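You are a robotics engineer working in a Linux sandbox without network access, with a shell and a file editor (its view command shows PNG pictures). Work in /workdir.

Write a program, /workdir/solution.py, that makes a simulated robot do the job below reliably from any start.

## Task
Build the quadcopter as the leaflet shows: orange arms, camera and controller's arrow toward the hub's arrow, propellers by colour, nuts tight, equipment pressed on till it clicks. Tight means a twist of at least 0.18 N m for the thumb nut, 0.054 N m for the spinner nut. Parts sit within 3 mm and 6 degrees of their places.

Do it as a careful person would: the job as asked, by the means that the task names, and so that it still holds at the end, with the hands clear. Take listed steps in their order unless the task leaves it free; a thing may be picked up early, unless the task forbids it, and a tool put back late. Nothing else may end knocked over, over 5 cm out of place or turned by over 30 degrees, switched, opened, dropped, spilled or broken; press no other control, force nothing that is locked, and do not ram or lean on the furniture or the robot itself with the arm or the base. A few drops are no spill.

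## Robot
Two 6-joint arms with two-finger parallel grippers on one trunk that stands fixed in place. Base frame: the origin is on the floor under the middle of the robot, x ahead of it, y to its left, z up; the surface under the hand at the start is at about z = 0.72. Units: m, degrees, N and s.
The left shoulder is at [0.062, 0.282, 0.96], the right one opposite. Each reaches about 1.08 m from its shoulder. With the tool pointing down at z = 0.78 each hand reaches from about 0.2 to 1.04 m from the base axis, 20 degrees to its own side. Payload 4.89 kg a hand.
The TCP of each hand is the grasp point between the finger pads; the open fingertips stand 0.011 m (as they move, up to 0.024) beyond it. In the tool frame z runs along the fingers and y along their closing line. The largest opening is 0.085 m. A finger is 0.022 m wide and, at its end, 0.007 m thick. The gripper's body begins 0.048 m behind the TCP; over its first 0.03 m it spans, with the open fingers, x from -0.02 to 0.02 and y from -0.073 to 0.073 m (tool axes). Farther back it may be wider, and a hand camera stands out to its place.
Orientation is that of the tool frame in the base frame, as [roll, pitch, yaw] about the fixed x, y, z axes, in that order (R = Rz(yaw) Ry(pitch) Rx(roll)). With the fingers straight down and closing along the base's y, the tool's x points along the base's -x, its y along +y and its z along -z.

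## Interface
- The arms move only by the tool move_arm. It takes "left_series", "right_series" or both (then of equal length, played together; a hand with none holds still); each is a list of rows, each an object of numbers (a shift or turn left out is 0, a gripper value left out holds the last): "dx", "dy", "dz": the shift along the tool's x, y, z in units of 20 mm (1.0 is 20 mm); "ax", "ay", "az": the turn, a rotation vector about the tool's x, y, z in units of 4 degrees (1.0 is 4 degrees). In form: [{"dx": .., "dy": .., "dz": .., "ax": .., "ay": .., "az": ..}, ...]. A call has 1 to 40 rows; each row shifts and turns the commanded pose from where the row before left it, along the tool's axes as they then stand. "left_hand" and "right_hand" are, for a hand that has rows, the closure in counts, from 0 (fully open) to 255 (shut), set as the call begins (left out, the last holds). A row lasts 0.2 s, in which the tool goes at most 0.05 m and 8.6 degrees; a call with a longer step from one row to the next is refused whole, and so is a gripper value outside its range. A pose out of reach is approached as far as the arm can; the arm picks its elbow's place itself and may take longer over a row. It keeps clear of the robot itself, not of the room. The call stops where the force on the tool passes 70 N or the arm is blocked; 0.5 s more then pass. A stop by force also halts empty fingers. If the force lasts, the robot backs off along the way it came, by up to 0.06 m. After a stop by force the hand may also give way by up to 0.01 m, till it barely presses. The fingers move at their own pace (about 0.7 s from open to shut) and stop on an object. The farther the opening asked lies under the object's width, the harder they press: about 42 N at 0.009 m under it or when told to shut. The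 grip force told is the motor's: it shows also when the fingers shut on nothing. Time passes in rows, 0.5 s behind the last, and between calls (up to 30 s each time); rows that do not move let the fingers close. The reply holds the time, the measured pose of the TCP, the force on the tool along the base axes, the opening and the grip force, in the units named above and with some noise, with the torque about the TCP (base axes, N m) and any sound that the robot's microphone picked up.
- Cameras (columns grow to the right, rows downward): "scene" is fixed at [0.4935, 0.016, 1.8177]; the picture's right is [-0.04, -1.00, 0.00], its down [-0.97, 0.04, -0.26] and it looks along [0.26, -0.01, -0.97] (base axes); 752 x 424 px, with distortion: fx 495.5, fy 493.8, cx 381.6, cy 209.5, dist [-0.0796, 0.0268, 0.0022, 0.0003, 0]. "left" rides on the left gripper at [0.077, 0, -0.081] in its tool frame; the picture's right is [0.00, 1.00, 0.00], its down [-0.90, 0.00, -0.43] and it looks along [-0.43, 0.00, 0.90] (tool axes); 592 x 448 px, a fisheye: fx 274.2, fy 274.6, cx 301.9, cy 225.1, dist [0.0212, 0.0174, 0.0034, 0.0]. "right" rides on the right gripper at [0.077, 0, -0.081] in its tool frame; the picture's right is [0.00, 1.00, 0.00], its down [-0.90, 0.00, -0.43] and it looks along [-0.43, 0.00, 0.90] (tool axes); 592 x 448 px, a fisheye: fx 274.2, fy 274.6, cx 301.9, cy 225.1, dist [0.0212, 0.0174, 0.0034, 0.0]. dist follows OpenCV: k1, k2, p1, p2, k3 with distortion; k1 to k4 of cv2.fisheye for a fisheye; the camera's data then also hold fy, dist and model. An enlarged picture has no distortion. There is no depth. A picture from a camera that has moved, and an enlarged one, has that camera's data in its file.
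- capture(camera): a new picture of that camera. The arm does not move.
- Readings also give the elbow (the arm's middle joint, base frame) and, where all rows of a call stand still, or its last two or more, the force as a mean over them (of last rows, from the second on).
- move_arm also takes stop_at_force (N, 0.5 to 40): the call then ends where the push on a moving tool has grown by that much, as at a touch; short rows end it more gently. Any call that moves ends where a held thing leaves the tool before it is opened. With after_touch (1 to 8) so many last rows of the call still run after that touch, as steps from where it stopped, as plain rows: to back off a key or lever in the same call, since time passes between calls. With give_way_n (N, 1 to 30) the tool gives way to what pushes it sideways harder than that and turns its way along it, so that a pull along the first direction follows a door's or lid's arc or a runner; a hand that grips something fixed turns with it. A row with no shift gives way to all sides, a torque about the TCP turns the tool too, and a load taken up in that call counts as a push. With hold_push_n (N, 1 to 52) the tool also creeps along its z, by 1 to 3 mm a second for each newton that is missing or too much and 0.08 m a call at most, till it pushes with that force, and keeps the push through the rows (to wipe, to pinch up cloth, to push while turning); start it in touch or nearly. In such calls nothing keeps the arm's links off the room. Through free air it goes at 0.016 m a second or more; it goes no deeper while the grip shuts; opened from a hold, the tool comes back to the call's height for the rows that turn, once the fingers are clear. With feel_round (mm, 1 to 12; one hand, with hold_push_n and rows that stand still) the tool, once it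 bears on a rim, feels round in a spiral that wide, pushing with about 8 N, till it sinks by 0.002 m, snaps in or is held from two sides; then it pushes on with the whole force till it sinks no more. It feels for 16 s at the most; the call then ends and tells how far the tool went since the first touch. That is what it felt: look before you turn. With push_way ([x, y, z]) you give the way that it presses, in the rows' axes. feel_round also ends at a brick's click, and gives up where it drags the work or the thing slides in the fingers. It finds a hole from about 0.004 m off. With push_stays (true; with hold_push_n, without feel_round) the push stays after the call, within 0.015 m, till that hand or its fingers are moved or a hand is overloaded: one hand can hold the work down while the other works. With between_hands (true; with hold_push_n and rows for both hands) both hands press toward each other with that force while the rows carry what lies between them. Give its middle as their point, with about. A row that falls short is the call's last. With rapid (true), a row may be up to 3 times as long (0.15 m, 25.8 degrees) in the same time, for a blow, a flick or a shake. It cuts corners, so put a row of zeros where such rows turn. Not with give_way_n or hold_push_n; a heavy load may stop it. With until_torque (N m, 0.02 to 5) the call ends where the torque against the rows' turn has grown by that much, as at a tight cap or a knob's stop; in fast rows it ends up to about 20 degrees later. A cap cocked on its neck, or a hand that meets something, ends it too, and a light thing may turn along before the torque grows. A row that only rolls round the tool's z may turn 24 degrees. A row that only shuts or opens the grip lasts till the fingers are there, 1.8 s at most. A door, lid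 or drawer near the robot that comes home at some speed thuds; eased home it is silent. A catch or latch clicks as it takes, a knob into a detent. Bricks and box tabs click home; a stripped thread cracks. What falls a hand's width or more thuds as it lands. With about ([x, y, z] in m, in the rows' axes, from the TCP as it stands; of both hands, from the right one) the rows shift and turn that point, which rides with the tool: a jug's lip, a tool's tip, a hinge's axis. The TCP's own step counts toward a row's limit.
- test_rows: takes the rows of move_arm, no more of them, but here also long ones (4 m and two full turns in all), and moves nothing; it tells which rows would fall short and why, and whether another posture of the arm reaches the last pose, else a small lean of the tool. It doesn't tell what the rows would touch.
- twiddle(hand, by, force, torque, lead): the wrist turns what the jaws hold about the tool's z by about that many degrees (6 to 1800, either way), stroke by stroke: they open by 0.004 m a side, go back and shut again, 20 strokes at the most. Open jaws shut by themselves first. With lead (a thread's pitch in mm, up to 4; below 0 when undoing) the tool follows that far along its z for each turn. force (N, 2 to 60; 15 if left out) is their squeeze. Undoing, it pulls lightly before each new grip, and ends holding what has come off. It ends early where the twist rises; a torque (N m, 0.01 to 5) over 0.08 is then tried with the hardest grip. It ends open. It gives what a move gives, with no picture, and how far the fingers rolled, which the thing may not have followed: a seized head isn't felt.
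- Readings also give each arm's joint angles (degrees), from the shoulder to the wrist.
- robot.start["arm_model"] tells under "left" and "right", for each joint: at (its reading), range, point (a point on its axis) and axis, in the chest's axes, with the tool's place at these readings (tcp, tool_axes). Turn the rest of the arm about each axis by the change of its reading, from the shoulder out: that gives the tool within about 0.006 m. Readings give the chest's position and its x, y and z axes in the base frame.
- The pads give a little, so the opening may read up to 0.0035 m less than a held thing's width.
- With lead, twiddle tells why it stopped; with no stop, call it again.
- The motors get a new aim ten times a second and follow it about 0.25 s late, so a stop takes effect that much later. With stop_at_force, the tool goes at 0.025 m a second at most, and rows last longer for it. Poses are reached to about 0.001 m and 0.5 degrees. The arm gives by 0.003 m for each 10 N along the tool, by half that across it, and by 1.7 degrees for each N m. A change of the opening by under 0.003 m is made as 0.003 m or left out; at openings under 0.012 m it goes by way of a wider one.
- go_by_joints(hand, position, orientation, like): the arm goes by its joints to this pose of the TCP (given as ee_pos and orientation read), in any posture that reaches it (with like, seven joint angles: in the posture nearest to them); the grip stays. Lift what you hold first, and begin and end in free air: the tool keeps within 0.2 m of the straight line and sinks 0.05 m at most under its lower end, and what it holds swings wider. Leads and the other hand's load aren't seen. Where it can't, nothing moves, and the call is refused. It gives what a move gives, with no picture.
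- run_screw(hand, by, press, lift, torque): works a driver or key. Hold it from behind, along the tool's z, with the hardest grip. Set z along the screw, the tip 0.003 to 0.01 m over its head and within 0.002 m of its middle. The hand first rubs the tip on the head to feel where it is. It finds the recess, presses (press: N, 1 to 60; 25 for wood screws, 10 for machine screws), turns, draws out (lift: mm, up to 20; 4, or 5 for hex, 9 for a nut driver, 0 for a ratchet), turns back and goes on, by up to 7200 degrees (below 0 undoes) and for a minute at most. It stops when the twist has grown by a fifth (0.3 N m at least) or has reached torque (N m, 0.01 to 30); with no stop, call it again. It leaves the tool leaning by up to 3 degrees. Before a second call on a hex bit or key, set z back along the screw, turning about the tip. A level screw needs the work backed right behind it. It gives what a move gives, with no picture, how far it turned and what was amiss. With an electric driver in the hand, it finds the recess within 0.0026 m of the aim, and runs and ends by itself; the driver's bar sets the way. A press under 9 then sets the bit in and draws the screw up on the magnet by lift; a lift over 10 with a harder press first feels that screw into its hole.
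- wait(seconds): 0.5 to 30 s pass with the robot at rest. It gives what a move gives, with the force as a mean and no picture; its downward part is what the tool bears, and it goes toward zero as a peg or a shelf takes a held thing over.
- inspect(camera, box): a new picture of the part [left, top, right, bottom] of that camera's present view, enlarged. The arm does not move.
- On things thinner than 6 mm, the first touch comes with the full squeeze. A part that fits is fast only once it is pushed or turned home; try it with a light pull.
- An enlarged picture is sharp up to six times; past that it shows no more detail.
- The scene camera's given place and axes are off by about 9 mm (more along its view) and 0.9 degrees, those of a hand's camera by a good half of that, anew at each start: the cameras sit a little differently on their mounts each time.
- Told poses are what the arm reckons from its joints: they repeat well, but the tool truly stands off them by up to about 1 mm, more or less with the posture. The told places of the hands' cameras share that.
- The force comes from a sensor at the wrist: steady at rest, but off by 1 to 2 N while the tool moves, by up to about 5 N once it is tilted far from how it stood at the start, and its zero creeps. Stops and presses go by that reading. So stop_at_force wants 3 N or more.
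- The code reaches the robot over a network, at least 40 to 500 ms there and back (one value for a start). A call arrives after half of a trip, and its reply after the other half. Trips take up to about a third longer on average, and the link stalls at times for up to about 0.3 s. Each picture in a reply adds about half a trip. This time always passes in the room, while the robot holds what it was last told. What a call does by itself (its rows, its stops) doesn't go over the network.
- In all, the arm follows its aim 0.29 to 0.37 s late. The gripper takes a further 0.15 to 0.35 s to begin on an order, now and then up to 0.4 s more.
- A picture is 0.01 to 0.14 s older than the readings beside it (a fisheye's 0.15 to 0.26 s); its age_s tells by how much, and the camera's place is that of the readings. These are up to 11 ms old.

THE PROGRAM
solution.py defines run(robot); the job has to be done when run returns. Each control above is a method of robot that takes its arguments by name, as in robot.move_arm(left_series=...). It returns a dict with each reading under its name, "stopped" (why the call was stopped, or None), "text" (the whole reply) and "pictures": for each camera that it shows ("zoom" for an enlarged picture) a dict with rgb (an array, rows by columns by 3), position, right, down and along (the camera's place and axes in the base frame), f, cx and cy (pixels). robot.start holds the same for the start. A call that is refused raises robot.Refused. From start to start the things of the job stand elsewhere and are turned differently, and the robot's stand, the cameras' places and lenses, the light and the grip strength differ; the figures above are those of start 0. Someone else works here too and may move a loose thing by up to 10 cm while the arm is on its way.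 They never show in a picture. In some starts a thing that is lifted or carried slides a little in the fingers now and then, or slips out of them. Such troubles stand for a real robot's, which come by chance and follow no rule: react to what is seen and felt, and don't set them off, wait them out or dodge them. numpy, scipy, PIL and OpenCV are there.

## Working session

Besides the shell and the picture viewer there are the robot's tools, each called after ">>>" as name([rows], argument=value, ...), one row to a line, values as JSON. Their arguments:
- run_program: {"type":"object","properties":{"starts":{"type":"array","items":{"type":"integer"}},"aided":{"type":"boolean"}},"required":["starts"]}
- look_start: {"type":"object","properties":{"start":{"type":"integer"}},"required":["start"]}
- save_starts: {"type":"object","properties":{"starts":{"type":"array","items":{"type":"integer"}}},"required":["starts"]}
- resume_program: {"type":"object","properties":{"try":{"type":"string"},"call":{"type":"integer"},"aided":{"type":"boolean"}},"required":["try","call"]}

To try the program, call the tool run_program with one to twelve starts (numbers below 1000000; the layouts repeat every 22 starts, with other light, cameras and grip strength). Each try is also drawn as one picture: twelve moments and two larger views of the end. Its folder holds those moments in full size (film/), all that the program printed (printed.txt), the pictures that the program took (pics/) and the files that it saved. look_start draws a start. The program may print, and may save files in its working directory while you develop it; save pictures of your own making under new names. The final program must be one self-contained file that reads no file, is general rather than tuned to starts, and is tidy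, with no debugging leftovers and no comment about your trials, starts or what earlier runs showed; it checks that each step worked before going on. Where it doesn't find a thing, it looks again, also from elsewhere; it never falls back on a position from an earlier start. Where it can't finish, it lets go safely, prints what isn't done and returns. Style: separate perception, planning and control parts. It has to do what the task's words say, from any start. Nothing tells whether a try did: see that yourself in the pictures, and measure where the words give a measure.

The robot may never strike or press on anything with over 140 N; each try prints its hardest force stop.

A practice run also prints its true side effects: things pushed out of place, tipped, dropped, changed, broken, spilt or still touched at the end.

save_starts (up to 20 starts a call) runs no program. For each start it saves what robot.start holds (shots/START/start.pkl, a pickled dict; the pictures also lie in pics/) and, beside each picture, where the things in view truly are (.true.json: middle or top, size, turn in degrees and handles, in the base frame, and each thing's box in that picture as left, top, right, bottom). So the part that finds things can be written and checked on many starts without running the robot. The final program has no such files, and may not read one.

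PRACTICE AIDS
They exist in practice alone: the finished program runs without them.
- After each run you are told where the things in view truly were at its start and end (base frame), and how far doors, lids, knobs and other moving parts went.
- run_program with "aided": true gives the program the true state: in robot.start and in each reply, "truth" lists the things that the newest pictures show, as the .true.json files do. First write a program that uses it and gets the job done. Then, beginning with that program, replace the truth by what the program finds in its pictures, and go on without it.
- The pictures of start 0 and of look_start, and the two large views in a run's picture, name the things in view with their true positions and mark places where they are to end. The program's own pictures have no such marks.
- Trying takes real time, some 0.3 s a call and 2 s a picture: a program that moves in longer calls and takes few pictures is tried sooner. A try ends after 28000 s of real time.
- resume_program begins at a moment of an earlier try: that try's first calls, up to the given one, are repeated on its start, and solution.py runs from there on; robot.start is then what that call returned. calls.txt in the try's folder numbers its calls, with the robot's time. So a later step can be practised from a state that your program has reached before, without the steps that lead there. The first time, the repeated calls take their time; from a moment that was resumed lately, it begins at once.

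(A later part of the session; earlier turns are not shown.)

```bash
cd /workdir; cat src/c_view.py
```

```text
# ======================================================================================
# Perception: pictures, edges and pose fitting
# ======================================================================================

def to_lab(rgb):
    """Lightness and colour, weighted so that shadows count for less than a change of colour."""
    return cv2.cvtColor(np.asarray(rgb, np.float32) / 255, cv2.COLOR_RGB2Lab) * np.float32([1, 1.6, 1.6])


LAB = to_lab([list(COLOURS.values())])[0]


def sample(image, pixels):
    flat = np.float32(pixels).reshape(-1, 2)
    padded = np.zeros((-(-len(flat) // 1024) * 1024, 2), np.float32)
    padded[:len(flat)] = flat
    found = cv2.remap(image, padded.reshape(-1, 1024, 2), None, cv2.INTER_LINEAR, borderMode=cv2.BORDER_REPLICATE)
    return found.reshape((-1,) + image.shape[2:])[:len(flat)].reshape(pixels.shape[:-1] + image.shape[2:])


class View:
    """A picture with its lens and its camera's pose (axes: right, down, along)."""

    def __init__(self, picture, tool, mount, blockers=()):
        self.rgb = np.asarray(picture['rgb'])
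        self.tool, self.camera, self.blockers = tool, tool @ mount, list(blockers)
        self.f = np.array([picture['f'], picture.get('fy', picture['f'])])
        self.centre = np.array([picture['cx'], picture['cy']])
        self.fisheye = np.asarray(picture['dist']) if picture.get('model') == 'fisheye' else None
        self.size, self.gradients = np.array(self.rgb.shape[1::-1]), {}

    def lab(self):
        return cv2.GaussianBlur(to_lab(self.rgb), (0, 0), 0.7)

    def slopes(self, blur):
        """The picture's gradients after blurring by some pixels, scaled so that a step keeps its strength."""
        blur = max(round(blur), 1.6)
        if blur not in self.gradients:
            soft = cv2.GaussianBlur(self.lab, (0, 0), blur)
            self.gradients[blur] = [cv2.Sobel(soft, -1, 1 - k, k) * (blur / 12.8) for k in (0, 1)]
        return self.gradients[blur]

    @property
    def origin(self):
        return self.camera[:3, 3]

    @property
    def grid(self):
        return np.mgrid[:self.size[0], :self.size[1]].T

    def bend(self, angle):
        return angle * np.polyval(np.r_[self.fisheye[::-1], 1.0], angle ** 2)

    def project(self, points):
        P = carry(inverse(self.camera), points)
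        if self.fisheye is None:
            return P[..., :2] / np.maximum(P[..., 2:], 1e-4) * self.f + self.centre
        r = np.maximum(np.linalg.norm(P[..., :2], axis=-1, keepdims=True), 1e-9)
        return P[..., :2] / r * self.bend(np.arctan2(r, P[..., 2:])) * self.f + self.centre

    def rays(self, pixels):
        m = (np.asarray(pixels, float) - self.centre) / self.f
        if self.fisheye is None:
            local = unit(np.concatenate([m, np.ones_like(m[..., :1])], -1))
        else:
            angles = np.linspace(0, 1.6, 400)
            a = np.interp(np.linalg.norm(m, axis=-1, keepdims=True), self.bend(angles), angles)
            local = np.concatenate([unit(m) * np.sin(a), np.cos(a)], -1)
        return local @ self.camera[:3, :3].T

    def on_level(self, pixels, z):
        rays = self.rays(pixels)
        return self.origin + rays * (z - self.origin[2]) / np.minimum(rays[..., 2:], -1e-3)

    def inside(self, pixels, margin=3):
        ok = ((pixels >= margin) & (pixels <= self.size - 1 - margin)).all(-1)
        if self.fisheye is not None:
            ok &= np.linalg.norm((pixels - self.centre) / self.f, axis=-1) < 1.08
        return ok

    def pixel_size(self, point):
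        """The length that one pixel covers at a point."""
        way = np.asarray(point) - self.origin
        across = unit(np.cross(way, self.camera[:3, 0])) * MM
        return MM / length(self.project(point + across) - self.project(point))


class Outline:
    """Points on the edges of a placed shape that a view shows, and the picture's edges near them."""

    def __init__(self, view, shape, T, others=(), spacing=4.0):
        self.view = view
        eye = carry(inverse(T), view.origin)
        a, b = shape.points[shape.ends[:, 0]], shape.points[shape.ends[:, 1]]
        facing = (shape.sides * (eye - a)[:, None]).sum(2) > 0
        edges = np.nonzero((facing[:, 0] != facing[:, 1]) | (facing[:, 0] & shape.sharp))[0]
        spans = np.linalg.norm(view.project(carry(T, a[edges])) - view.project(carry(T, b[edges])), axis=1)
        run = np.r_[0, np.cumsum(np.minimum(spans, 900))]
        marks = np.arange(spacing / 2, run[-1], spacing)
        k = np.searchsorted(run, marks) - 1
        edge, share = edges[k], ((marks - run[k]) / (run[k + 1] - run[k]))[:, None]
        local = a[edge] * (1 - share) + b[edge] * share
        shown = view.inside(view.project(carry(T, local)), 5)
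        edge, local = edge[shown], local[shown]

        points = carry(T, local)
        sight = points - view.origin
        depth = np.linalg.norm(sight, axis=1)
        along = unit(b[edge] - a[edge]) @ T[:3, :3].T
        pixel = view.pixel_size(carry(T, shape.middle))
        aside = unit(np.cross(along, sight)) * pixel * 1.2
        bodies = [(shape, T)] + list(others) + view.blockers
        far, colour, normal, owner = (np.stack(np.split(m, 2)) for m in cast(
            bodies, view.origin, unit(np.vstack([sight - aside, sight + aside]))))
        far = np.minimum(far, 9.0)
        near = 7 * pixel + np.where(shape.sharp[edge], 0.3, 2.5) * MM
        own = ((owner == 0) & (abs(far - depth) < near)).any(0)
        free = far.min(0) > depth - near
        painted = colour[0] != colour[1]
        folded = ((normal[0] * normal[1]).sum(1) < 0.8) | (abs(far[0] - far[1]) > 12 * pixel + MM)
        keep = own & free & (painted | folded)

        self.local, self.pixels = local[keep], view.project(points[keep])
        tangent = unit(view.project(points[keep] + along[keep] * 1e-4) - self.pixels)
        self.normal = tangent[:, ::-1] * [1, -1]
        self.normal *= np.sign(((view.project(points[keep] + aside[keep]) - self.pixels) * self.normal).sum(1))[:, None]
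        self.weight, colours = np.where(painted[keep], 1.0, 0.4), colour[:, keep]
        change = LAB[colours[1]] - LAB[colours[0]]
        self.change = unit(change)
        self.sure = np.clip(np.linalg.norm(change, axis=1) / 40, 0, 1) * (colours != COLOUR['steel']).all(0)
        self.found = self.strength = None

    def __len__(self):
        return len(self.local)

    def response(self, reach, step=1.0):
        """How much the picture looks like each edge, at offsets across it."""
        offsets = np.arange(-reach - 2 * step, reach + 2.5 * step, step)
        line = self.pixels[:, None] + self.normal[:, None] * offsets[None, :, None]
        tangent = (self.normal[:, ::-1] * [1, -1])[:, None]
        profile = sum(sample(self.view.lab, line + k * tangent) for k in (-1.2, 0, 1.2)) / 3
        slope = (profile[:, 2:] - profile[:, :-2]) / (2 * step)
        size = np.linalg.norm(slope, axis=2)
        agree = (slope * self.change[:, None]).sum(2) / (size + 1e-6)
        return offsets[1:-1], size * (1 - 0.45 * self.sure[:, None] * (1 - agree)) * self.view.inside(line[:, 1:-1], 1)

    def search(self, reach):
        """Keeps the three best edges of the picture across each point."""
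        offsets, r = self.response(max(reach, 2), 0.5 if reach <= 4 else 1.0)
        left, mid, right = r[:, :-2], r[:, 1:-1], r[:, 2:]
        peaks = np.where((mid > left) & (mid >= right) & (mid > 1.2), mid, 0)
        best = np.argsort(-peaks, axis=1)[:, :3]
        l, m, r = (np.take_along_axis(v, best, 1) for v in (left, mid, right))
        fine = np.clip(0.5 * (l - r) / np.minimum(l - 2 * m + r, -1e-6), -0.5, 0.5)
        self.found = offsets[1:-1][best] + fine * (offsets[1] - offsets[0])
        peak = np.take_along_axis(peaks, best, 1)
        self.strength = peak / (peak + 4) * np.sqrt(peak / (peak[:, :1] + 1e-6))

    def across(self, T, camera=None):
        """How far each point lies across its edge from where it was sampled."""
        points = carry(T if camera is None else self.view.camera @ inverse(camera) @ T, self.local)
        return ((self.view.project(points) - self.pixels) * self.normal).sum(1)

    def match(self, at, spread):
        """The miss of each point to its likeliest picture edge, and a weight for it."""
        miss = at[:, None] - self.found
        weight = self.strength / (1 + (miss / spread) ** 2) ** 2
        best = weight.argmax(1)[:, None]
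        return np.take_along_axis(miss, best, 1)[:, 0], np.take_along_axis(weight, best, 1)[:, 0] * self.weight


def settle(outlines, place, slack, spread, start, rounds=5):
    """Robust least squares for the unknowns x; place(x, k) gives outline k's pose and camera.

    slack is each unknown's spread about zero.  Gives x and its covariance.
    """
    x, n = np.array(start, float), len(slack)
    slopes = [np.stack([(o.across(*place(x + 1e-5 * e, k)) - o.across(*place(x, k))) / 1e-5 for e in np.eye(n)], 1)
              for k, o in enumerate(outlines)]
    for r in range(rounds):
        H, g = np.diag(1 / np.square(slack)), x / np.square(slack)
        for k, (o, J) in enumerate(zip(outlines, slopes)):
            miss, weight = o.match(o.across(*place(x, k)), spread * (1.6 - 0.9 * r / (rounds - 1)))
            weight = weight / (4 * max(spread, 1.0) ** 2)
            H, g = H + J.T @ (J * weight[:, None]), g + J.T @ (weight * miss)
        x = x - np.linalg.solve(H, g)
    return x, np.linalg.inv(H)


def hunt(views, shape, T, poses, others=(), blur=0.0, odds=1.0):
    """The pose, of many near T, at which the shape's outline lies best on the pictures' edges, and its score.

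    odds: how likely each pose is on other grounds.
    """
    total, count = np.zeros(len(poses)), 8.0
    for view in views:
        pixel = view.pixel_size(carry(T, shape.middle))
        outline = Outline(view, shape, T, others, max(7.0, blur / pixel))
        if len(outline):
            pixels = view.project(outline.local @ poses[:, :3, :3].transpose(0, 2, 1) + poses[:, None, :3, 3])
            slope = sum(sample(g, pixels) * outline.normal[:, k, None] for k, g in enumerate(view.slopes(blur / pixel)))
            size = np.linalg.norm(slope, axis=2)
            size *= 1 - 0.45 * outline.sure * (1 - (slope * outline.change).sum(2) / (size + 1e-6))
            total += (size / (size + 3) * outline.weight * view.inside(pixels, 0)).sum(1)
            count += outline.weight.sum()
    total *= odds / count
    return poses[total.argmax()], total.max()


def refine(views, shape, T, slack, others=(), reaches=(10, 5, 3), frame=np.eye(4)):
    """Fits a pose to the pictures' edges.  slack: its spread along and about the frame's axes (m, degrees)."""
    pivot = pose(frame[:3, :3], carry(T, shape.middle))
    back, x = inverse(pivot) @ T, np.zeros(6)
    for reach in reaches:
        outlines = [Outline(view, shape, pivot @ nudge(x) @ back, others) for view in views]
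        outlines = [outline for outline in outlines if len(outline)]
        for outline in outlines:
            outline.search(reach)
        x, _ = settle(outlines, lambda x, k: (pivot @ nudge(x) @ back, None),
                      np.r_[slack[:3], np.radians(slack[3:])], reach / 2.5, x)
    return pivot @ nudge(x) @ back


def agreement(views, shape, T, others=(), spread=1.2):
    """The share of the shape's outline that lies on the pictures' edges, within some pixels or 0.2 mm."""
    hits, total = 0.0, 0.0
    for view in views:
        outline, near = Outline(view, shape, T, others), max(spread, 0.2 * MM / view.pixel_size(carry(T, shape.middle)))
        if len(outline):
            outline.search(max(round(1.5 * near), 3))
            hits, total = hits + outline.match(np.zeros(len(outline)), near)[1].sum(), total + outline.weight.sum()
    return hits / (total + 3)


def shifted(T, reach, count, frame=np.eye(4), yaws=(0,), centre=None):
    """Poses on a grid round T, across the frame's z, turned about it as well."""
    grid, centre = np.linspace(-reach, reach, count), T[:3, 3] if centre is None else centre
    moves = np.array([shift(frame[:3, :3] @ [x, y, 0]) for x in grid for y in grid])
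    return np.concatenate([moves @ about(centre, turn(frame[:3, 2], yaw)) @ T for yaw in yaws])


def track(views, shape, T, slack, others, reach, yaw=0.0, frame=np.eye(4)):
    """Follows a shape from about T to where the pictures show it.  Gives its pose and their agreement."""
    poses = shifted(T, reach, 13, frame, np.linspace(-yaw, yaw, 5) if yaw else (0,), carry(T, shape.middle))
    T = refine(views, shape, hunt(views, shape, T, poses, others, reach / 12)[0], slack, others, frame=frame)
    return T, agreement(views, shape, T, others, 2.0)


def track_held(view, shape, T, pads, others):
    """Follows a held shape, which sits about as at T or has turned, sagged and tipped between the pads.

    pads: a frame between them, with y across the jaws and z as near to downward as they allow.
    """
    def best_of(moves):
        poses = pads @ np.array(moves) @ inverse(pads) @ T
        return hunt([view], shape, T, poses, others, max(0.25 * MM, shape.radius / 200))[0]

    turned = best_of([turn(Z, yaw) for yaw in sorted(range(-12, 13), key=abs)])
    firm, fit = track([view], shape, turned, (1.5 * MM, 0.7 * MM, 0.3 * MM, 0.7, 1.2, 1.5), others, 2.5 * MM, 2, pads)
    roll = turn(Z, rotation_vector(inverse(pads) @ firm @ inverse(T) @ pads)[2])
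    tips = [turn(Y, pitch) @ roll for pitch in np.linspace(-12, 12, max(17, int(shape.radius / (2 * MM))))]
    sags = [shift(x * MM, 0, z * MM) for x in (-0.5, 0, 0.5) for z in np.arange(0, 7, 0.4)]
    sagged = best_of([sag @ tip for sag in sags for tip in tips])
    sagged = refine([view], shape, sagged, (0.3 * MM, 0.7 * MM, 2 * MM, 0.7, 4, 1.5), others, frame=pads)
    sagged_fit = agreement([view], shape, sagged, others, 2.0)
    sunk = (inverse(pads) @ sagged @ inverse(T) @ pads)[2, 3]
    return (sagged, sagged_fit) if sagged_fit > fit + (-0.02 if sunk > 1.2 * MM else 0.1) else (firm, fit)


def fit_mount(views, shape, T):
    """Finds where a hand's camera truly sits, from pictures of a level shape taken from several sides.

    Gives the camera's pose on the hand, the shape's pose, and how well the two explain the pictures.
    """
    sightings = []
    for view in views:
        tries = [shift(view.camera[:3, 2] * depth * MM) @ T for depth in (-14, 0, 14)]
        tries = [hunt([view], shape, P, shifted(P, 16 * MM, 23, view.camera, (-4, 0, 4)))[0] for P in tries]
        tries = [refine([view], shape, P, (8 * MM,) * 3 + (1, 1, 3)) for P in tries]
        sightings.append(inverse(view.camera) @ max(tries, key=lambda P: agreement([view], shape, P)))
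    slack = np.r_[[10 * MM] * 3, np.radians([1, 1, 1]), 30 * MM, 30 * MM, 0.7 * MM, np.radians([0.15, 0.15, 10])]

    def misses(x):
        gaps = [inverse(T @ nudge(x[6:])) @ view.tool @ CAMERA_MOUNT @ nudge(x[:6]) @ seen
                for view, seen in zip(views, sightings)]
        return np.r_[np.ravel([np.r_[gap[:3, 3] / MM, rotation_vector(gap) * 2] for gap in gaps]), x / slack]

    x = least_squares(misses, np.zeros(12), x_scale=slack, loss='soft_l1').x
    for reach in (6, 3):
        for view in views:
            view.camera = view.tool @ CAMERA_MOUNT @ nudge(x[:6])
        outlines = [Outline(view, shape, T @ nudge(x[6:])) for view in views]
        for outline in outlines:
            outline.search(reach)
        x, _ = settle(outlines, lambda x, k: (T @ nudge(x[6:]), views[k].tool @ CAMERA_MOUNT @ nudge(x[:6])),
                      slack, reach / 2.5, x)
    return CAMERA_MOUNT @ nudge(x[:6]), T @ nudge(x[6:]), agreement(views, shape, T @ nudge(x[6:]), spread=2.0)
```

```bash
cd /workdir; cat src/d_find.py src/da_stray.py
```

```text
# ======================================================================================
# Perception: a map of the table and the things on it
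# ======================================================================================

CELL = 2 * MM
CORNER, CELLS = np.array([0.2, -0.8]), (550, 800)
LEVELS = np.array([0, 6, 12, 20, 28, 46]) * MM
TINTS = dict(table=('table',), dark=('dark', 'black'), pale=('white', 'grey'), steel=('steel', 'chrome'),
             orange=('orange', 'wood'), yellow=('yellow', 'brass'), red=('red',), blue=('blue',),
             purple=('purple',), green=('green',))
TINT = {name: i for i, name in enumerate(TINTS)}
TINT_OF = np.array([next(i for i, names in enumerate(TINTS.values()) if colour in names) for colour in COLOURS])
MISTAKEN_FOR = (('steel', 'pale', 1.0), ('steel', 'dark', 0.7), ('pale', 'steel', 1.0), ('orange', 'yellow', 0.7),
                ('yellow', 'orange', 0.3), ('red', 'orange', 0.3))


def cell_of(points):
    index = np.rint((np.asarray(points)[..., :2] - CORNER) / CELL).astype(int)
    return np.clip(index[..., 0], 0, CELLS[0] - 1), np.clip(index[..., 1], 0, CELLS[1] - 1)


def cell_points(mask, z=0.0):
    flat = np.argwhere(mask) * CELL + CORNER
    return np.c_[flat, np.full(len(flat), z)]


def disc(radius):
    cells = int(round(radius / CELL))
    return np.uint8(np.hypot(*np.mgrid[-cells:cells + 1, -cells:cells + 1]) <= cells + 0.3)


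def distance_to(mask):
    return cv2.distanceTransform(np.uint8(~mask), cv2.DIST_L2, cv2.DIST_MASK_PRECISE) * CELL


def grown(mask, radius):
    return distance_to(mask) <= radius + 0.3 * CELL


def opened(mask, radius):
    """What is left of a mask without its parts that are narrower than a disc."""
    return grown(~grown(~mask, radius), radius)


def largest_patch(mask):
    labels, count = ndimage.label(mask)
    return labels == 1 + np.argmax(np.bincount(labels.ravel())[1:]) if count else mask


def best_run(values):
    """The slice of a row of numbers that has the greatest sum."""
    totals = np.r_[0, np.cumsum(values)]
    end = (totals - np.minimum.accumulate(totals)).argmax()
    return slice(totals[:end + 1].argmin(), end)


def best_rectangle(votes):
    """The mask of the rectangle, about square to the map, that holds the greatest sum of votes."""
    size, found = CELLS[::-1], []
    for yaw in np.arange(-12, 12.1, 0.5):
        turning = cv2.getRotationMatrix2D((size[0] / 2, size[1] / 2), yaw, 1)
        turned, columns = cv2.warpAffine(np.float32(votes), turning, size), slice(None)
        for _ in range(3):
            rows = best_run(turned[:, columns].sum(1))
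            columns = best_run(turned[rows].sum(0))
        found.append((turned[rows, columns].sum(), turning, (rows, columns)))
    _, turning, window = max(found, key=lambda rectangle: rectangle[0])
    mask = np.zeros(CELLS, np.uint8)
    mask[window] = 1
    return cv2.warpAffine(mask, turning, size, flags=cv2.WARP_INVERSE_MAP) > 0


def footprint(shape, T):
    covered = np.zeros(CELLS, bool)
    covered[cell_of(shape.from_above(T, CELL)[0])] = True
    return covered


@functools.cache
def tint_table():
    """For each colour of a 64-step cube, how well it suits each tint (0 to 255): lit or shaded, sharp or blurred."""
    weights = np.float32([0.6, 1, 1])
    cube = to_lab(np.mgrid[:64, :64, :64].reshape(3, 1, -1).T * 4 + 2)[:, 0] * weights
    gaps = np.full((len(cube), len(TINTS)), np.inf, np.float32)
    for (name, rgb), tint in zip(COLOURS.items(), TINT_OF):
        if name == 'table':
            looks = [np.multiply(rgb, light) + fade * max(1 - light, 0) * X
                     for light in np.arange(0.46, 1.26, 0.07) for fade in (0, 18)]
        else:
            shares = (0.8, 1.0) if tint == TINT['dark'] else (0.6, 0.8, 1.0)
            sheens = [np.add(rgb, sheen * np.subtract(255, rgb)) for sheen in (0.0, 0.2)]
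            looks = [light * (share * sheen + np.multiply(1 - share, COLOURS['table']))
                     for light in (0.8, 0.9, 1.0, 1.15) for share in shares for sheen in sheens]
        looks = to_lab([np.minimum(looks, 255)])[0] * weights
        gaps[:, tint] = np.minimum(gaps[:, tint], ((looks ** 2).sum(1) - 2 * cube @ looks.T).min(1))
    likely, mix = np.exp(-(gaps - gaps.min(1, keepdims=True)) / 30), np.eye(len(TINTS), dtype=np.float32)
    for tint, other, share in MISTAKEN_FOR:
        mix[TINT[other], TINT[tint]] = share
    return np.uint8(254 * likely / likely.sum(1, keepdims=True) @ mix).reshape(64, 64, 64, -1)


def tints_of(view):
    """Each pixel's tints, after setting the white balance by the table's colour."""
    rgb = np.float32(view.rgb)
    hue, saturation, value = cv2.split(cv2.cvtColor(rgb / 255, cv2.COLOR_RGB2HSV))
    table = (abs(hue - 182) < 28) & (abs(saturation - 0.28) < 0.16) & (value > 0.35)
    if table.sum() > 500:
        rgb = rgb * np.float32(COLOURS['table']) / np.median(rgb[table], axis=0)
    index = np.uint8(np.minimum(rgb, 255)) // 4
    return tint_table()[index[..., 0], index[..., 1], index[..., 2]]


def blot(mask, view, bodies, margin):
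    """Clears the pixels of a mask that show the bodies, with a margin."""
    for shape, T in bodies:
        for solid in shape.solids:
            ends = carry(T, solid.points)[solid.ends]
            pixels = view.project(np.linspace(ends[:, 0], ends[:, 1], 6).reshape(-1, 3))
            outline = cv2.convexHull(np.int32(np.clip(np.rint(pixels), -2000, 2000)))
            cv2.fillConvexPoly(mask, outline, 0)
            cv2.polylines(mask, [outline], True, 0, 2 * margin)


class Chart:
    """The pictures' tints, thrown on level planes over the table and averaged, near views counting most.

    bare marks where any picture shows the table itself.  Bodies that are found are covered: their
    pixels count no more, so that what is left in the end is what nothing explains.
    """

    def __init__(self, views):
        self.views, self.covered = views, []
        self.tints = [tints_of(view) for view in views]
        self.masks = [view.inside(view.grid).astype(np.uint8, order='C') for view in views]
        for view, mask in zip(views, self.masks):
            blot(mask, view, view.blockers, 7)
        self.layers, self.bare = np.zeros((len(LEVELS), len(TINTS)) + CELLS, np.uint8), np.zeros(CELLS, bool)
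        self.paint((0, 0), CELLS, levels=[0])
        top = self.layers[0, TINT['table']] > 150
        self.table = ~grown(~best_rectangle(1.0 * (top & self.bare) - 0.6 * ~top), 4 * MM)
        self.open, cells = self.table.copy(), np.argwhere(self.table)
        for view, tints in zip(views, self.tints):
            tints[~self.table[cell_of(view.on_level(view.grid, TABLE))], TINT['dark']:TINT['steel'] + 1] //= 4
        self.paint(cells.min(0) - 20, cells.max(0) + 20)

    def paint(self, low, high, levels=range(len(LEVELS))):
        low, high = (np.clip(np.int32(corner) // 5 * 5, 0, CELLS) for corner in (low, high))
        window, size = np.s_[low[0]:high[0], low[1]:high[1]], tuple(map(int, high - low))[::-1]
        coarse = np.moveaxis(np.mgrid[low[0] + 2:high[0]:5, low[1] + 2:high[1]:5], 0, -1) * CELL + CORNER
        for k in levels:
            points = np.dstack([coarse, np.full(coarse.shape[:2], TABLE + LEVELS[k])])
            total, weights = np.zeros(size[::-1] + (len(TINTS),), np.float32), np.full(size[::-1], 1e-3, np.float32)
            total[..., TINT['table']] = 180 * weights
            for view, tints, mask in zip(self.views, self.tints, self.masks):
                near = np.float32((0.3 / np.linalg.norm(points - view.origin, axis=2)) ** 8)
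                pixels = cv2.resize(np.float32(view.project(points)), size)
                weight = cv2.resize(near, size) * cv2.remap(mask, pixels, None, cv2.INTER_NEAREST)
                thrown = cv2.remap(tints, pixels, None, cv2.INTER_LINEAR)
                total += thrown * weight[..., None]
                weights += weight
                if k == 0:
                    self.bare[window] |= (weight > 1e-3) & (thrown[..., TINT['table']] > 230)
            self.layers[(k, slice(None)) + window] = np.moveaxis(total / weights[..., None], -1, 0)

    def cover(self, shape, T):
        for view, mask in zip(self.views, self.masks):
            blot(mask, view, [(shape, T)], 2)
        middle, reach = (carry(T, shape.middle)[:2] - CORNER) / CELL, (shape.radius + 0.07) / CELL
        self.paint(middle - reach, middle + reach)
        self.open &= ~grown(footprint(shape, T), 4 * MM)
        self.covered.append((shape, T))

    def leftovers(self):
        """The height of what stands on the table uncovered: wooden rests, and anything unknown."""
        tints = self.layers[2]
        wood = opened((tints[TINT['orange']] > 120) & self.table, 2 * MM)
        other = opened((tints[TINT['table']] < 70) & ~grown(wood, 8 * MM) & ~grown(~self.table, 20 * MM), 6 * MM)
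        broad = grown(opened(wood, 13 * MM), 40 * MM)
        return np.maximum(wood * np.where(broad, 19 * MM, 12 * MM), other * 30 * MM)


def mean_under(layers, layer, points, middles, yaws):
    """The mean of some layers under a pattern of points, for each middle (rows) and yaw (columns)."""
    rows, columns = cell_of(middles)
    means = []
    for yaw in yaws:
        steps = np.rint(points @ turn(Z, yaw)[:2, :2].T / CELL).astype(int)
        offsets = (layer * CELLS[0] + steps[:, 0]) * CELLS[1] + steps[:, 1]
        means.append(layers.take((rows * CELLS[1] + columns)[:, None] + offsets, mode='clip').mean(1))
    return np.stack(means, 1)


def find_leaflet(chart):
    """The pose of the middle of the leaflet's front foot line, x pointing to its back; None if there is none."""
    foot = cell_points(largest_patch(opened(chart.table & ~opened(chart.bare, 6 * MM), 50 * MM)))
    if not len(foot):
        return None
    half = LEAFLET.points[:, 1].max()
    front, side = np.linspace(-half, half, 40), np.linspace(0.01, 0.1, 8)

    def border(out):
        return np.r_[[(-out, y) for y in front], [(x, s * (half + out)) for x in side for s in (-1, 1)]]

    roughly = [foot[:, 0].min(), foot[:, 1].mean(), TABLE]
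    middles = np.mgrid[-0.03:0.1:CELL, -0.06:0.06:CELL, :1].reshape(3, -1).T + roughly
    yaws, bare = np.arange(-25, 25.5, 1.0), cv2.GaussianBlur(np.float32(chart.bare), (0, 0), 2)
    scores = mean_under(bare, 0, border(4 * MM), middles, yaws) - mean_under(bare, 0, border(-4 * MM), middles, yaws)
    i, j = np.unravel_index(scores.argmax(), scores.shape)
    return shift(middles[i]) @ turn(Z, yaws[j])


class Stencil:
    """How a shape that rests in a certain way looks from above: patches of one tint, and a rim of table."""

    def __init__(self, shape, rest):
        points, colours = shape.from_above(rest, min(1.2 * MM, shape.radius / 30))
        tree, tints, draw = cKDTree(points[:, :2]), TINT_OF[colours], np.random.default_rng(0).choice
        self.rest, self.main = rest, 1 + np.bincount(tints)[1:].argmax()
        self.radius = np.linalg.norm(points[:, :2], axis=1).max()
        pure = (tints[tree.query(points[:, :2], 13)[1]] == tints[:, None]).mean(1) > 0.9
        layer = abs(points[:, 2:] - LEVELS).argmin(1) * len(TINTS)
        patches = [np.nonzero(pure & (tints == tint))[0] for tint in np.unique(tints)]
        patches = [(len(patch) ** 0.5, draw(patch, min(len(patch) // 3, 90))) for patch in patches if len(patch) > 40]
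        self.patches = [(weight / sum(w for w, _ in patches), layer[some] + tints[some], points[some, :2])
                        for weight, some in patches]
        grid = np.mgrid[-40:41, -40:41].reshape(2, -1).T * (self.radius + 12 * MM) / 40
        self.rim = draw(grid[abs(tree.query(grid)[0] - 7 * MM) < 2 * MM], 50)
        self.rim_layer = np.sort(layer)[len(layer) // 4] + TINT['table']

    def match(self, layers, middles, yaws):
        score = 0.2 + mean_under(layers, self.rim_layer, self.rim, middles, yaws) / 320
        for weight, layer, points in self.patches:
            score *= (0.04 + mean_under(layers, layer, points, middles, yaws) / 265) ** weight
        return score


@functools.cache
def stencils(kind):
    return [Stencil(kind.shape, rest) for rest in (*kind.propped, *kind.rests)]


def tilt_of(T):
    return angle_between(T[:3, 2], Z)


def is_usual(kind, T):
    """Whether a part lies as it is likely to: upright, or, if it is round and tall, on its side."""
    return tilt_of(T) < 15 or (not kind.fold and np.ptp(kind.shape.points[:, 2]) > 15 * MM and tilt_of(T) < 120)


def slack_of(kind, across=3 * MM, yaw=4.0):
    """How far a fit may stray: parts that lean on a batten or holder are free in height and tilt as well."""
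    return (across, across, 3 * MM, 4, 4, yaw) if kind.propped else (across, across, 0.4 * MM, 0.4, 0.4, yaw)


def yaws_for(kind, rest, step):
    """The turns about the vertical at which a resting part looks different."""
    if 15 < tilt_of(rest) < 165:
        return np.arange(0, 360, step)
    return np.arange(0, 360 / kind.fold, step) if kind.fold else np.zeros(1)


def guesses(chart, kind, shunned):
    """Scored poses: for each way to rest the best, and the best that faces another way."""
    allowed = np.ones(CELLS, bool)
    allowed[cell_of(np.reshape(shunned, (-1, 3)))] = False
    allowed = chart.open & ~grown(~allowed, 12 * MM)
    for stencil in stencils(kind):
        likely = grown(chart.layers[1:, stencil.main].max(0) > 90, 4 * MM) & allowed
        stride = 1 if stencil.radius < 20 * MM else 2
        likely[np.arange(CELLS[0]) % stride > 0] = likely[:, np.arange(CELLS[1]) % stride > 0] = False
        middles = cell_points(likely, TABLE)
        yaws = yaws_for(kind, stencil.rest, min(np.degrees(2 * stride * CELL / stencil.radius), 15))
        if len(middles):
            scores = stencil.match(chart.layers, middles, yaws) * (1 if is_usual(kind, stencil.rest) else 0.75)
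            for _ in yaws[:2]:
                i, j = np.unravel_index(scores.argmax(), scores.shape)
                yield scores[i, j], shift(middles[i]) @ turn(Z, yaws[j]) @ stencil.rest
                scores[:, abs(wrap(yaws - yaws[j])) < 30] = 0


def nearest_views(views, point, count=3):
    """The views that show a point largest."""
    def shows(view):
        way = unit(point - view.origin)[None]
        return view.inside(view.project(point), 12) and cast(view.blockers, view.origin, way)[3][0] < 0

    return sorted(filter(shows, views), key=lambda view: view.pixel_size(point))[:count]


def find(chart, kind, shunned=(), least=0.25):
    """The pose of the best match for a kind that the chart still shows, away from shunned places; or None."""
    ranked, fits = sorted(guesses(chart, kind, shunned), key=lambda guess: -guess[0]), []
    for score, T in ranked[:5]:
        if score > max(least, 0.7 * ranked[0][0]):
            views = nearest_views(chart.views, carry(T, kind.shape.middle))
            T = hunt(views, kind.shape, T, shifted(T, 8 * MM, 11), chart.covered)[0]
            T = refine(views, kind.shape, T, slack_of(kind, 2 * MM, 5.0), chart.covered, (4, 3, 2))
            fits.append((score * (0.2 + agreement(views, kind.shape, T, chart.covered)), T))
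    return max(fits, key=lambda fit: fit[0])[1] if fits else None


def tint_match(view, tints, shape, poses, others, count=36):
    """How well the picture has the shape's colours at each of some close poses.  Glare may hide any colour."""
    T = poses[len(poses) // 2]
    pixels = view.project(carry(T, shape.points))
    low, high = np.maximum(pixels.min(0), 0), np.minimum(pixels.max(0), view.size - 1)
    grid = low + np.maximum(high - low, 0) * np.indices((count, count)).reshape(2, -1).T / (count - 1)
    rays = view.rays(grid[view.inside(grid)])
    far, colour, _, owner = cast([(shape, T), *others, *view.blockers], view.origin, rays)
    points = carry(inverse(T), view.origin + rays[owner == 0] * far[owner == 0, None])
    pixels = view.project(points @ poses[:, :3, :3].transpose(0, 2, 1) + poses[:, None, :3, 3])
    columns, rows = np.moveaxis(np.int32(np.clip(pixels + 0.5, 0, view.size - 1)), -1, 0)
    glare = view.rgb[rows, columns].min(-1) > 205
    suits = tints[rows, columns, TINT_OF[colour[owner == 0]]] / 255
    return np.maximum(suits, 0.55 * glare).sum(1) / (len(points) + count)


def likeness(views, tints, shape, T, others):
    """For each view, how well it shows a placed shape's edges and colours; less if it would lie inside the others."""
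    clash = sum(other.holds(carry(inverse(P) @ T, shape.wire[::4]), MM).mean() for other, P in others
                if length(carry(P, other.middle) - carry(T, shape.middle)) < other.radius + shape.radius)
    return np.array([(0.15 + agreement([view], shape, T, others, 2.0)) * tint_match(view, t, shape, T[None], others)[0]
                     for view, t in zip(views, tints)]) * max(1 - 3 * clash, 0.1)


def identify(views, kind, T, others):
    """The pose of a part near T from close pictures, of all its ways to rest and to face, and its likeness."""
    shape, spot, tries, fits = kind.shape, shift(*carry(T, kind.shape.middle)[:2], TABLE), [], []
    tints = [tints_of(view) for view in views]
    for rest in (*kind.propped, *kind.rests):
        if shape.radius < 40 * MM:
            yaws = yaws_for(kind, rest, 15)
        elif angle_between(T[2, :3], rest[2, :3]) < 30:
            yaws = bearing((T @ inverse(rest))[:3, 0]) + np.add.outer([0, 180], np.arange(-12, 13, 4)).ravel()
        else:
            continue
        for yaw in yaws:
            P = spot @ turn(Z, yaw) @ rest
            poses = shifted(P, 14 * MM, 15)
            odds = np.prod([0.1 + tint_match(view, t, shape, poses, others, 16) for view, t in zip(views, tints)], 0)
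            tries.append((*hunt(views, shape, P, poses, others, 1.3 * MM, odds), rest))
    for rank, (P, _, rest) in enumerate(sorted(tries, key=lambda found: -found[1])):
        if rank > 5 and sum(fit[-1] is rest for fit in fits) > 1:
            continue
        yaws = np.linspace(-1, 1, 7) * 0.16 / shape.radius
        poses = shifted(P, 1.5 * MM, 5, yaws=yaws, centre=carry(P, shape.middle))
        P = hunt(views, shape, P, poses, others, blur=0.5 * MM)[0]
        P = refine(views, shape, P, slack_of(kind, 2 * MM, 6.0), others, (20, 16, 12, 6, 3)[0 if kind.propped else 2:])
        likes = likeness(views, tints, shape, P, others)
        fits.append((likes.mean() * (1 if is_usual(kind, P) else 0.85), likes, P, rest))
    _, likes, P, rest = max(fits, key=lambda fit: fit[0])
    if not kind.propped:
        P = about(carry(P, shape.middle), swing(P[:3, :3] @ rest[2, :3], Z)) @ P
    sunk = TABLE - carry(P, shape.points)[:, 2].min()
    return shift(0, 0, max(sunk, 0) if kind.propped else sunk) @ P, likes


# ======================================================================================
# Perception: a part that has fallen onto the build or against other things
# ======================================================================================

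@functools.cache
def skin(kind):
    """Points spread over a part's surface, about its middle, with their normals and tints."""
    shape, draw = kind.shape, np.random.default_rng(0)
    found = []
    for eye in shape.middle + unit(draw.normal(size=(60, 3))):
        rays = unit(draw.uniform(shape.points.min(0), shape.points.max(0), (1500, 3)) - eye)
        far, colour, normal = shape.cast(eye, rays)
        found.append(np.c_[eye - shape.middle + rays * np.minimum(far, 9)[:, None], normal, TINT_OF[colour]][far < 9])
    found = np.vstack(found)
    found = draw.permutation(found[np.unique(np.floor(found[:, :3] / (2 * MM)), axis=0, return_index=True)[1]])[:260]
    return found[:, :3], found[:, 3:6], found[:, 6].astype(int)


class Clue:
    """How much better each tint suits each pixel of a view than what is known to be there."""

    def __init__(self, view, known):
        self.view, grid = view, view.grid[::2, ::2]
        far, colour, _, _ = cast(known + view.blockers, view.origin, view.rays(grid).reshape(-1, 3))
        tints = np.float32(tints_of(view)[::2, ::2]) / 255
        expected = np.eye(len(TINTS), dtype=np.uint8)[TINT_OF[colour]].reshape(tints.shape)
        glare = view.rgb[::2, ::2].min(2) > 205
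        explained = np.maximum((tints * ndimage.maximum_filter(expected, (3, 3, 1))).max(2), 0.3 * glare)
        self.gains = (tints - explained[..., None]) * view.inside(grid)[..., None]
        self.far = far.reshape(grid.shape[:2])

    def gain(self, points, tints):
        """What is gained by taking points to have some tints; nothing where they are hidden."""
        pixels = np.clip(np.int32(self.view.project(points) / 2 + 0.5), 0, np.subtract(self.far.shape[::-1], 1))
        rows, columns = pixels[..., 1], pixels[..., 0]
        shown = np.linalg.norm(points - self.view.origin, axis=-1) < self.far[rows, columns] + MM
        return self.gains[rows, columns, tints] * shown

    def weigh(self, kind, turns, middles):
        """The gain of taking a part to lie in each of many ways; about 1 where it explains all that it covers."""
        points, normals, tints = skin(kind)
        facing = np.maximum((unit(self.view.origin - middles)[:, None] @ turns)[:, 0] @ normals.T, 0)
        return 4 * (self.gain(points @ turns.transpose(0, 2, 1) + middles[:, None], tints) * facing).mean(1)


def likeliest_spot(clues, kind, near, reach):
    """The point near a place that the clues most agree to have one of a kind's main tints."""
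    tints = skin(kind)[2]
    spots = np.mgrid[-reach:reach:3 * MM, -reach:reach:3 * MM, 3 * MM:90 * MM:3 * MM].T + [*near[:2], TABLE]
    votes = [sum(clue.gain(spots, tint) for clue in clues) for tint in set(tints) if np.mean(tints == tint) > 0.2]
    return spots.reshape(-1, 3)[ndimage.uniform_filter(np.max(votes, 0), 3).argmax()]


def locate(views, kind, near, reach, known):
    """The pose of a part that lies in any way within reach of a place, and how well it fits.

    Random poses are bred: in each round the best child of each family has children of its own.
    """
    shape, points, draw, family = kind.shape, skin(kind)[0], np.random.default_rng(0), 24
    clues, tints = [Clue(view, known) for view in views], [tints_of(view) for view in views]
    turns = Rotation.random(96 * family, random_state=0).as_matrix()
    middles = likeliest_spot(clues, kind, near, reach) - (turns @ draw.choice(points, len(turns))[..., None])[..., 0]
    for kept, spread in zip(np.geomspace(96, 6, 22), np.geomspace(1.2, 0.05, 22)):
        middles[:, 2] = np.maximum(middles[:, 2], TABLE - (turns[:, 2] @ points.T).min(1))
        scores = np.mean([clue.weigh(kind, turns, middles) for clue in clues], 0)
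        best = np.arange(0, len(scores), family) + scores.reshape(-1, family).argmax(1)
        parents = best[np.argsort(-scores[best])][:round(kept)].repeat(family)
        steps = spread * draw.normal(size=(len(parents), 6)) * draw.uniform(0.2, 1, (len(parents), 6))
        steps[::family] = 0
        turns = Rotation.from_rotvec(0.5 * steps[:, 3:]).as_matrix() @ turns[parents]
        middles = middles[parents] + (4 * MM + shape.radius / 8) * steps[:, :3]
    poses = [pose(R, middle) @ shift(-shape.middle) for R, middle in zip(turns[::family], middles[::family])]
    poses += [poses[0] @ about(shape.centroid, turn(axis, 180)) for axis in (X, Y, Z, unit(X + Y), unit(X - Y))]
    poses = [refine(views, shape, T, (3 * MM,) * 3 + (8,) * 3, known, (12, 6, 3)) for T in poses]
    fits = [likeness(views, tints, shape, T, known).mean() * (1 if tilt_of(T) < 120 else 0.85) for T in poses]
    return poses[np.argmax(fits)], max(fits) if scores.max() > 0.12 else 0.0
```

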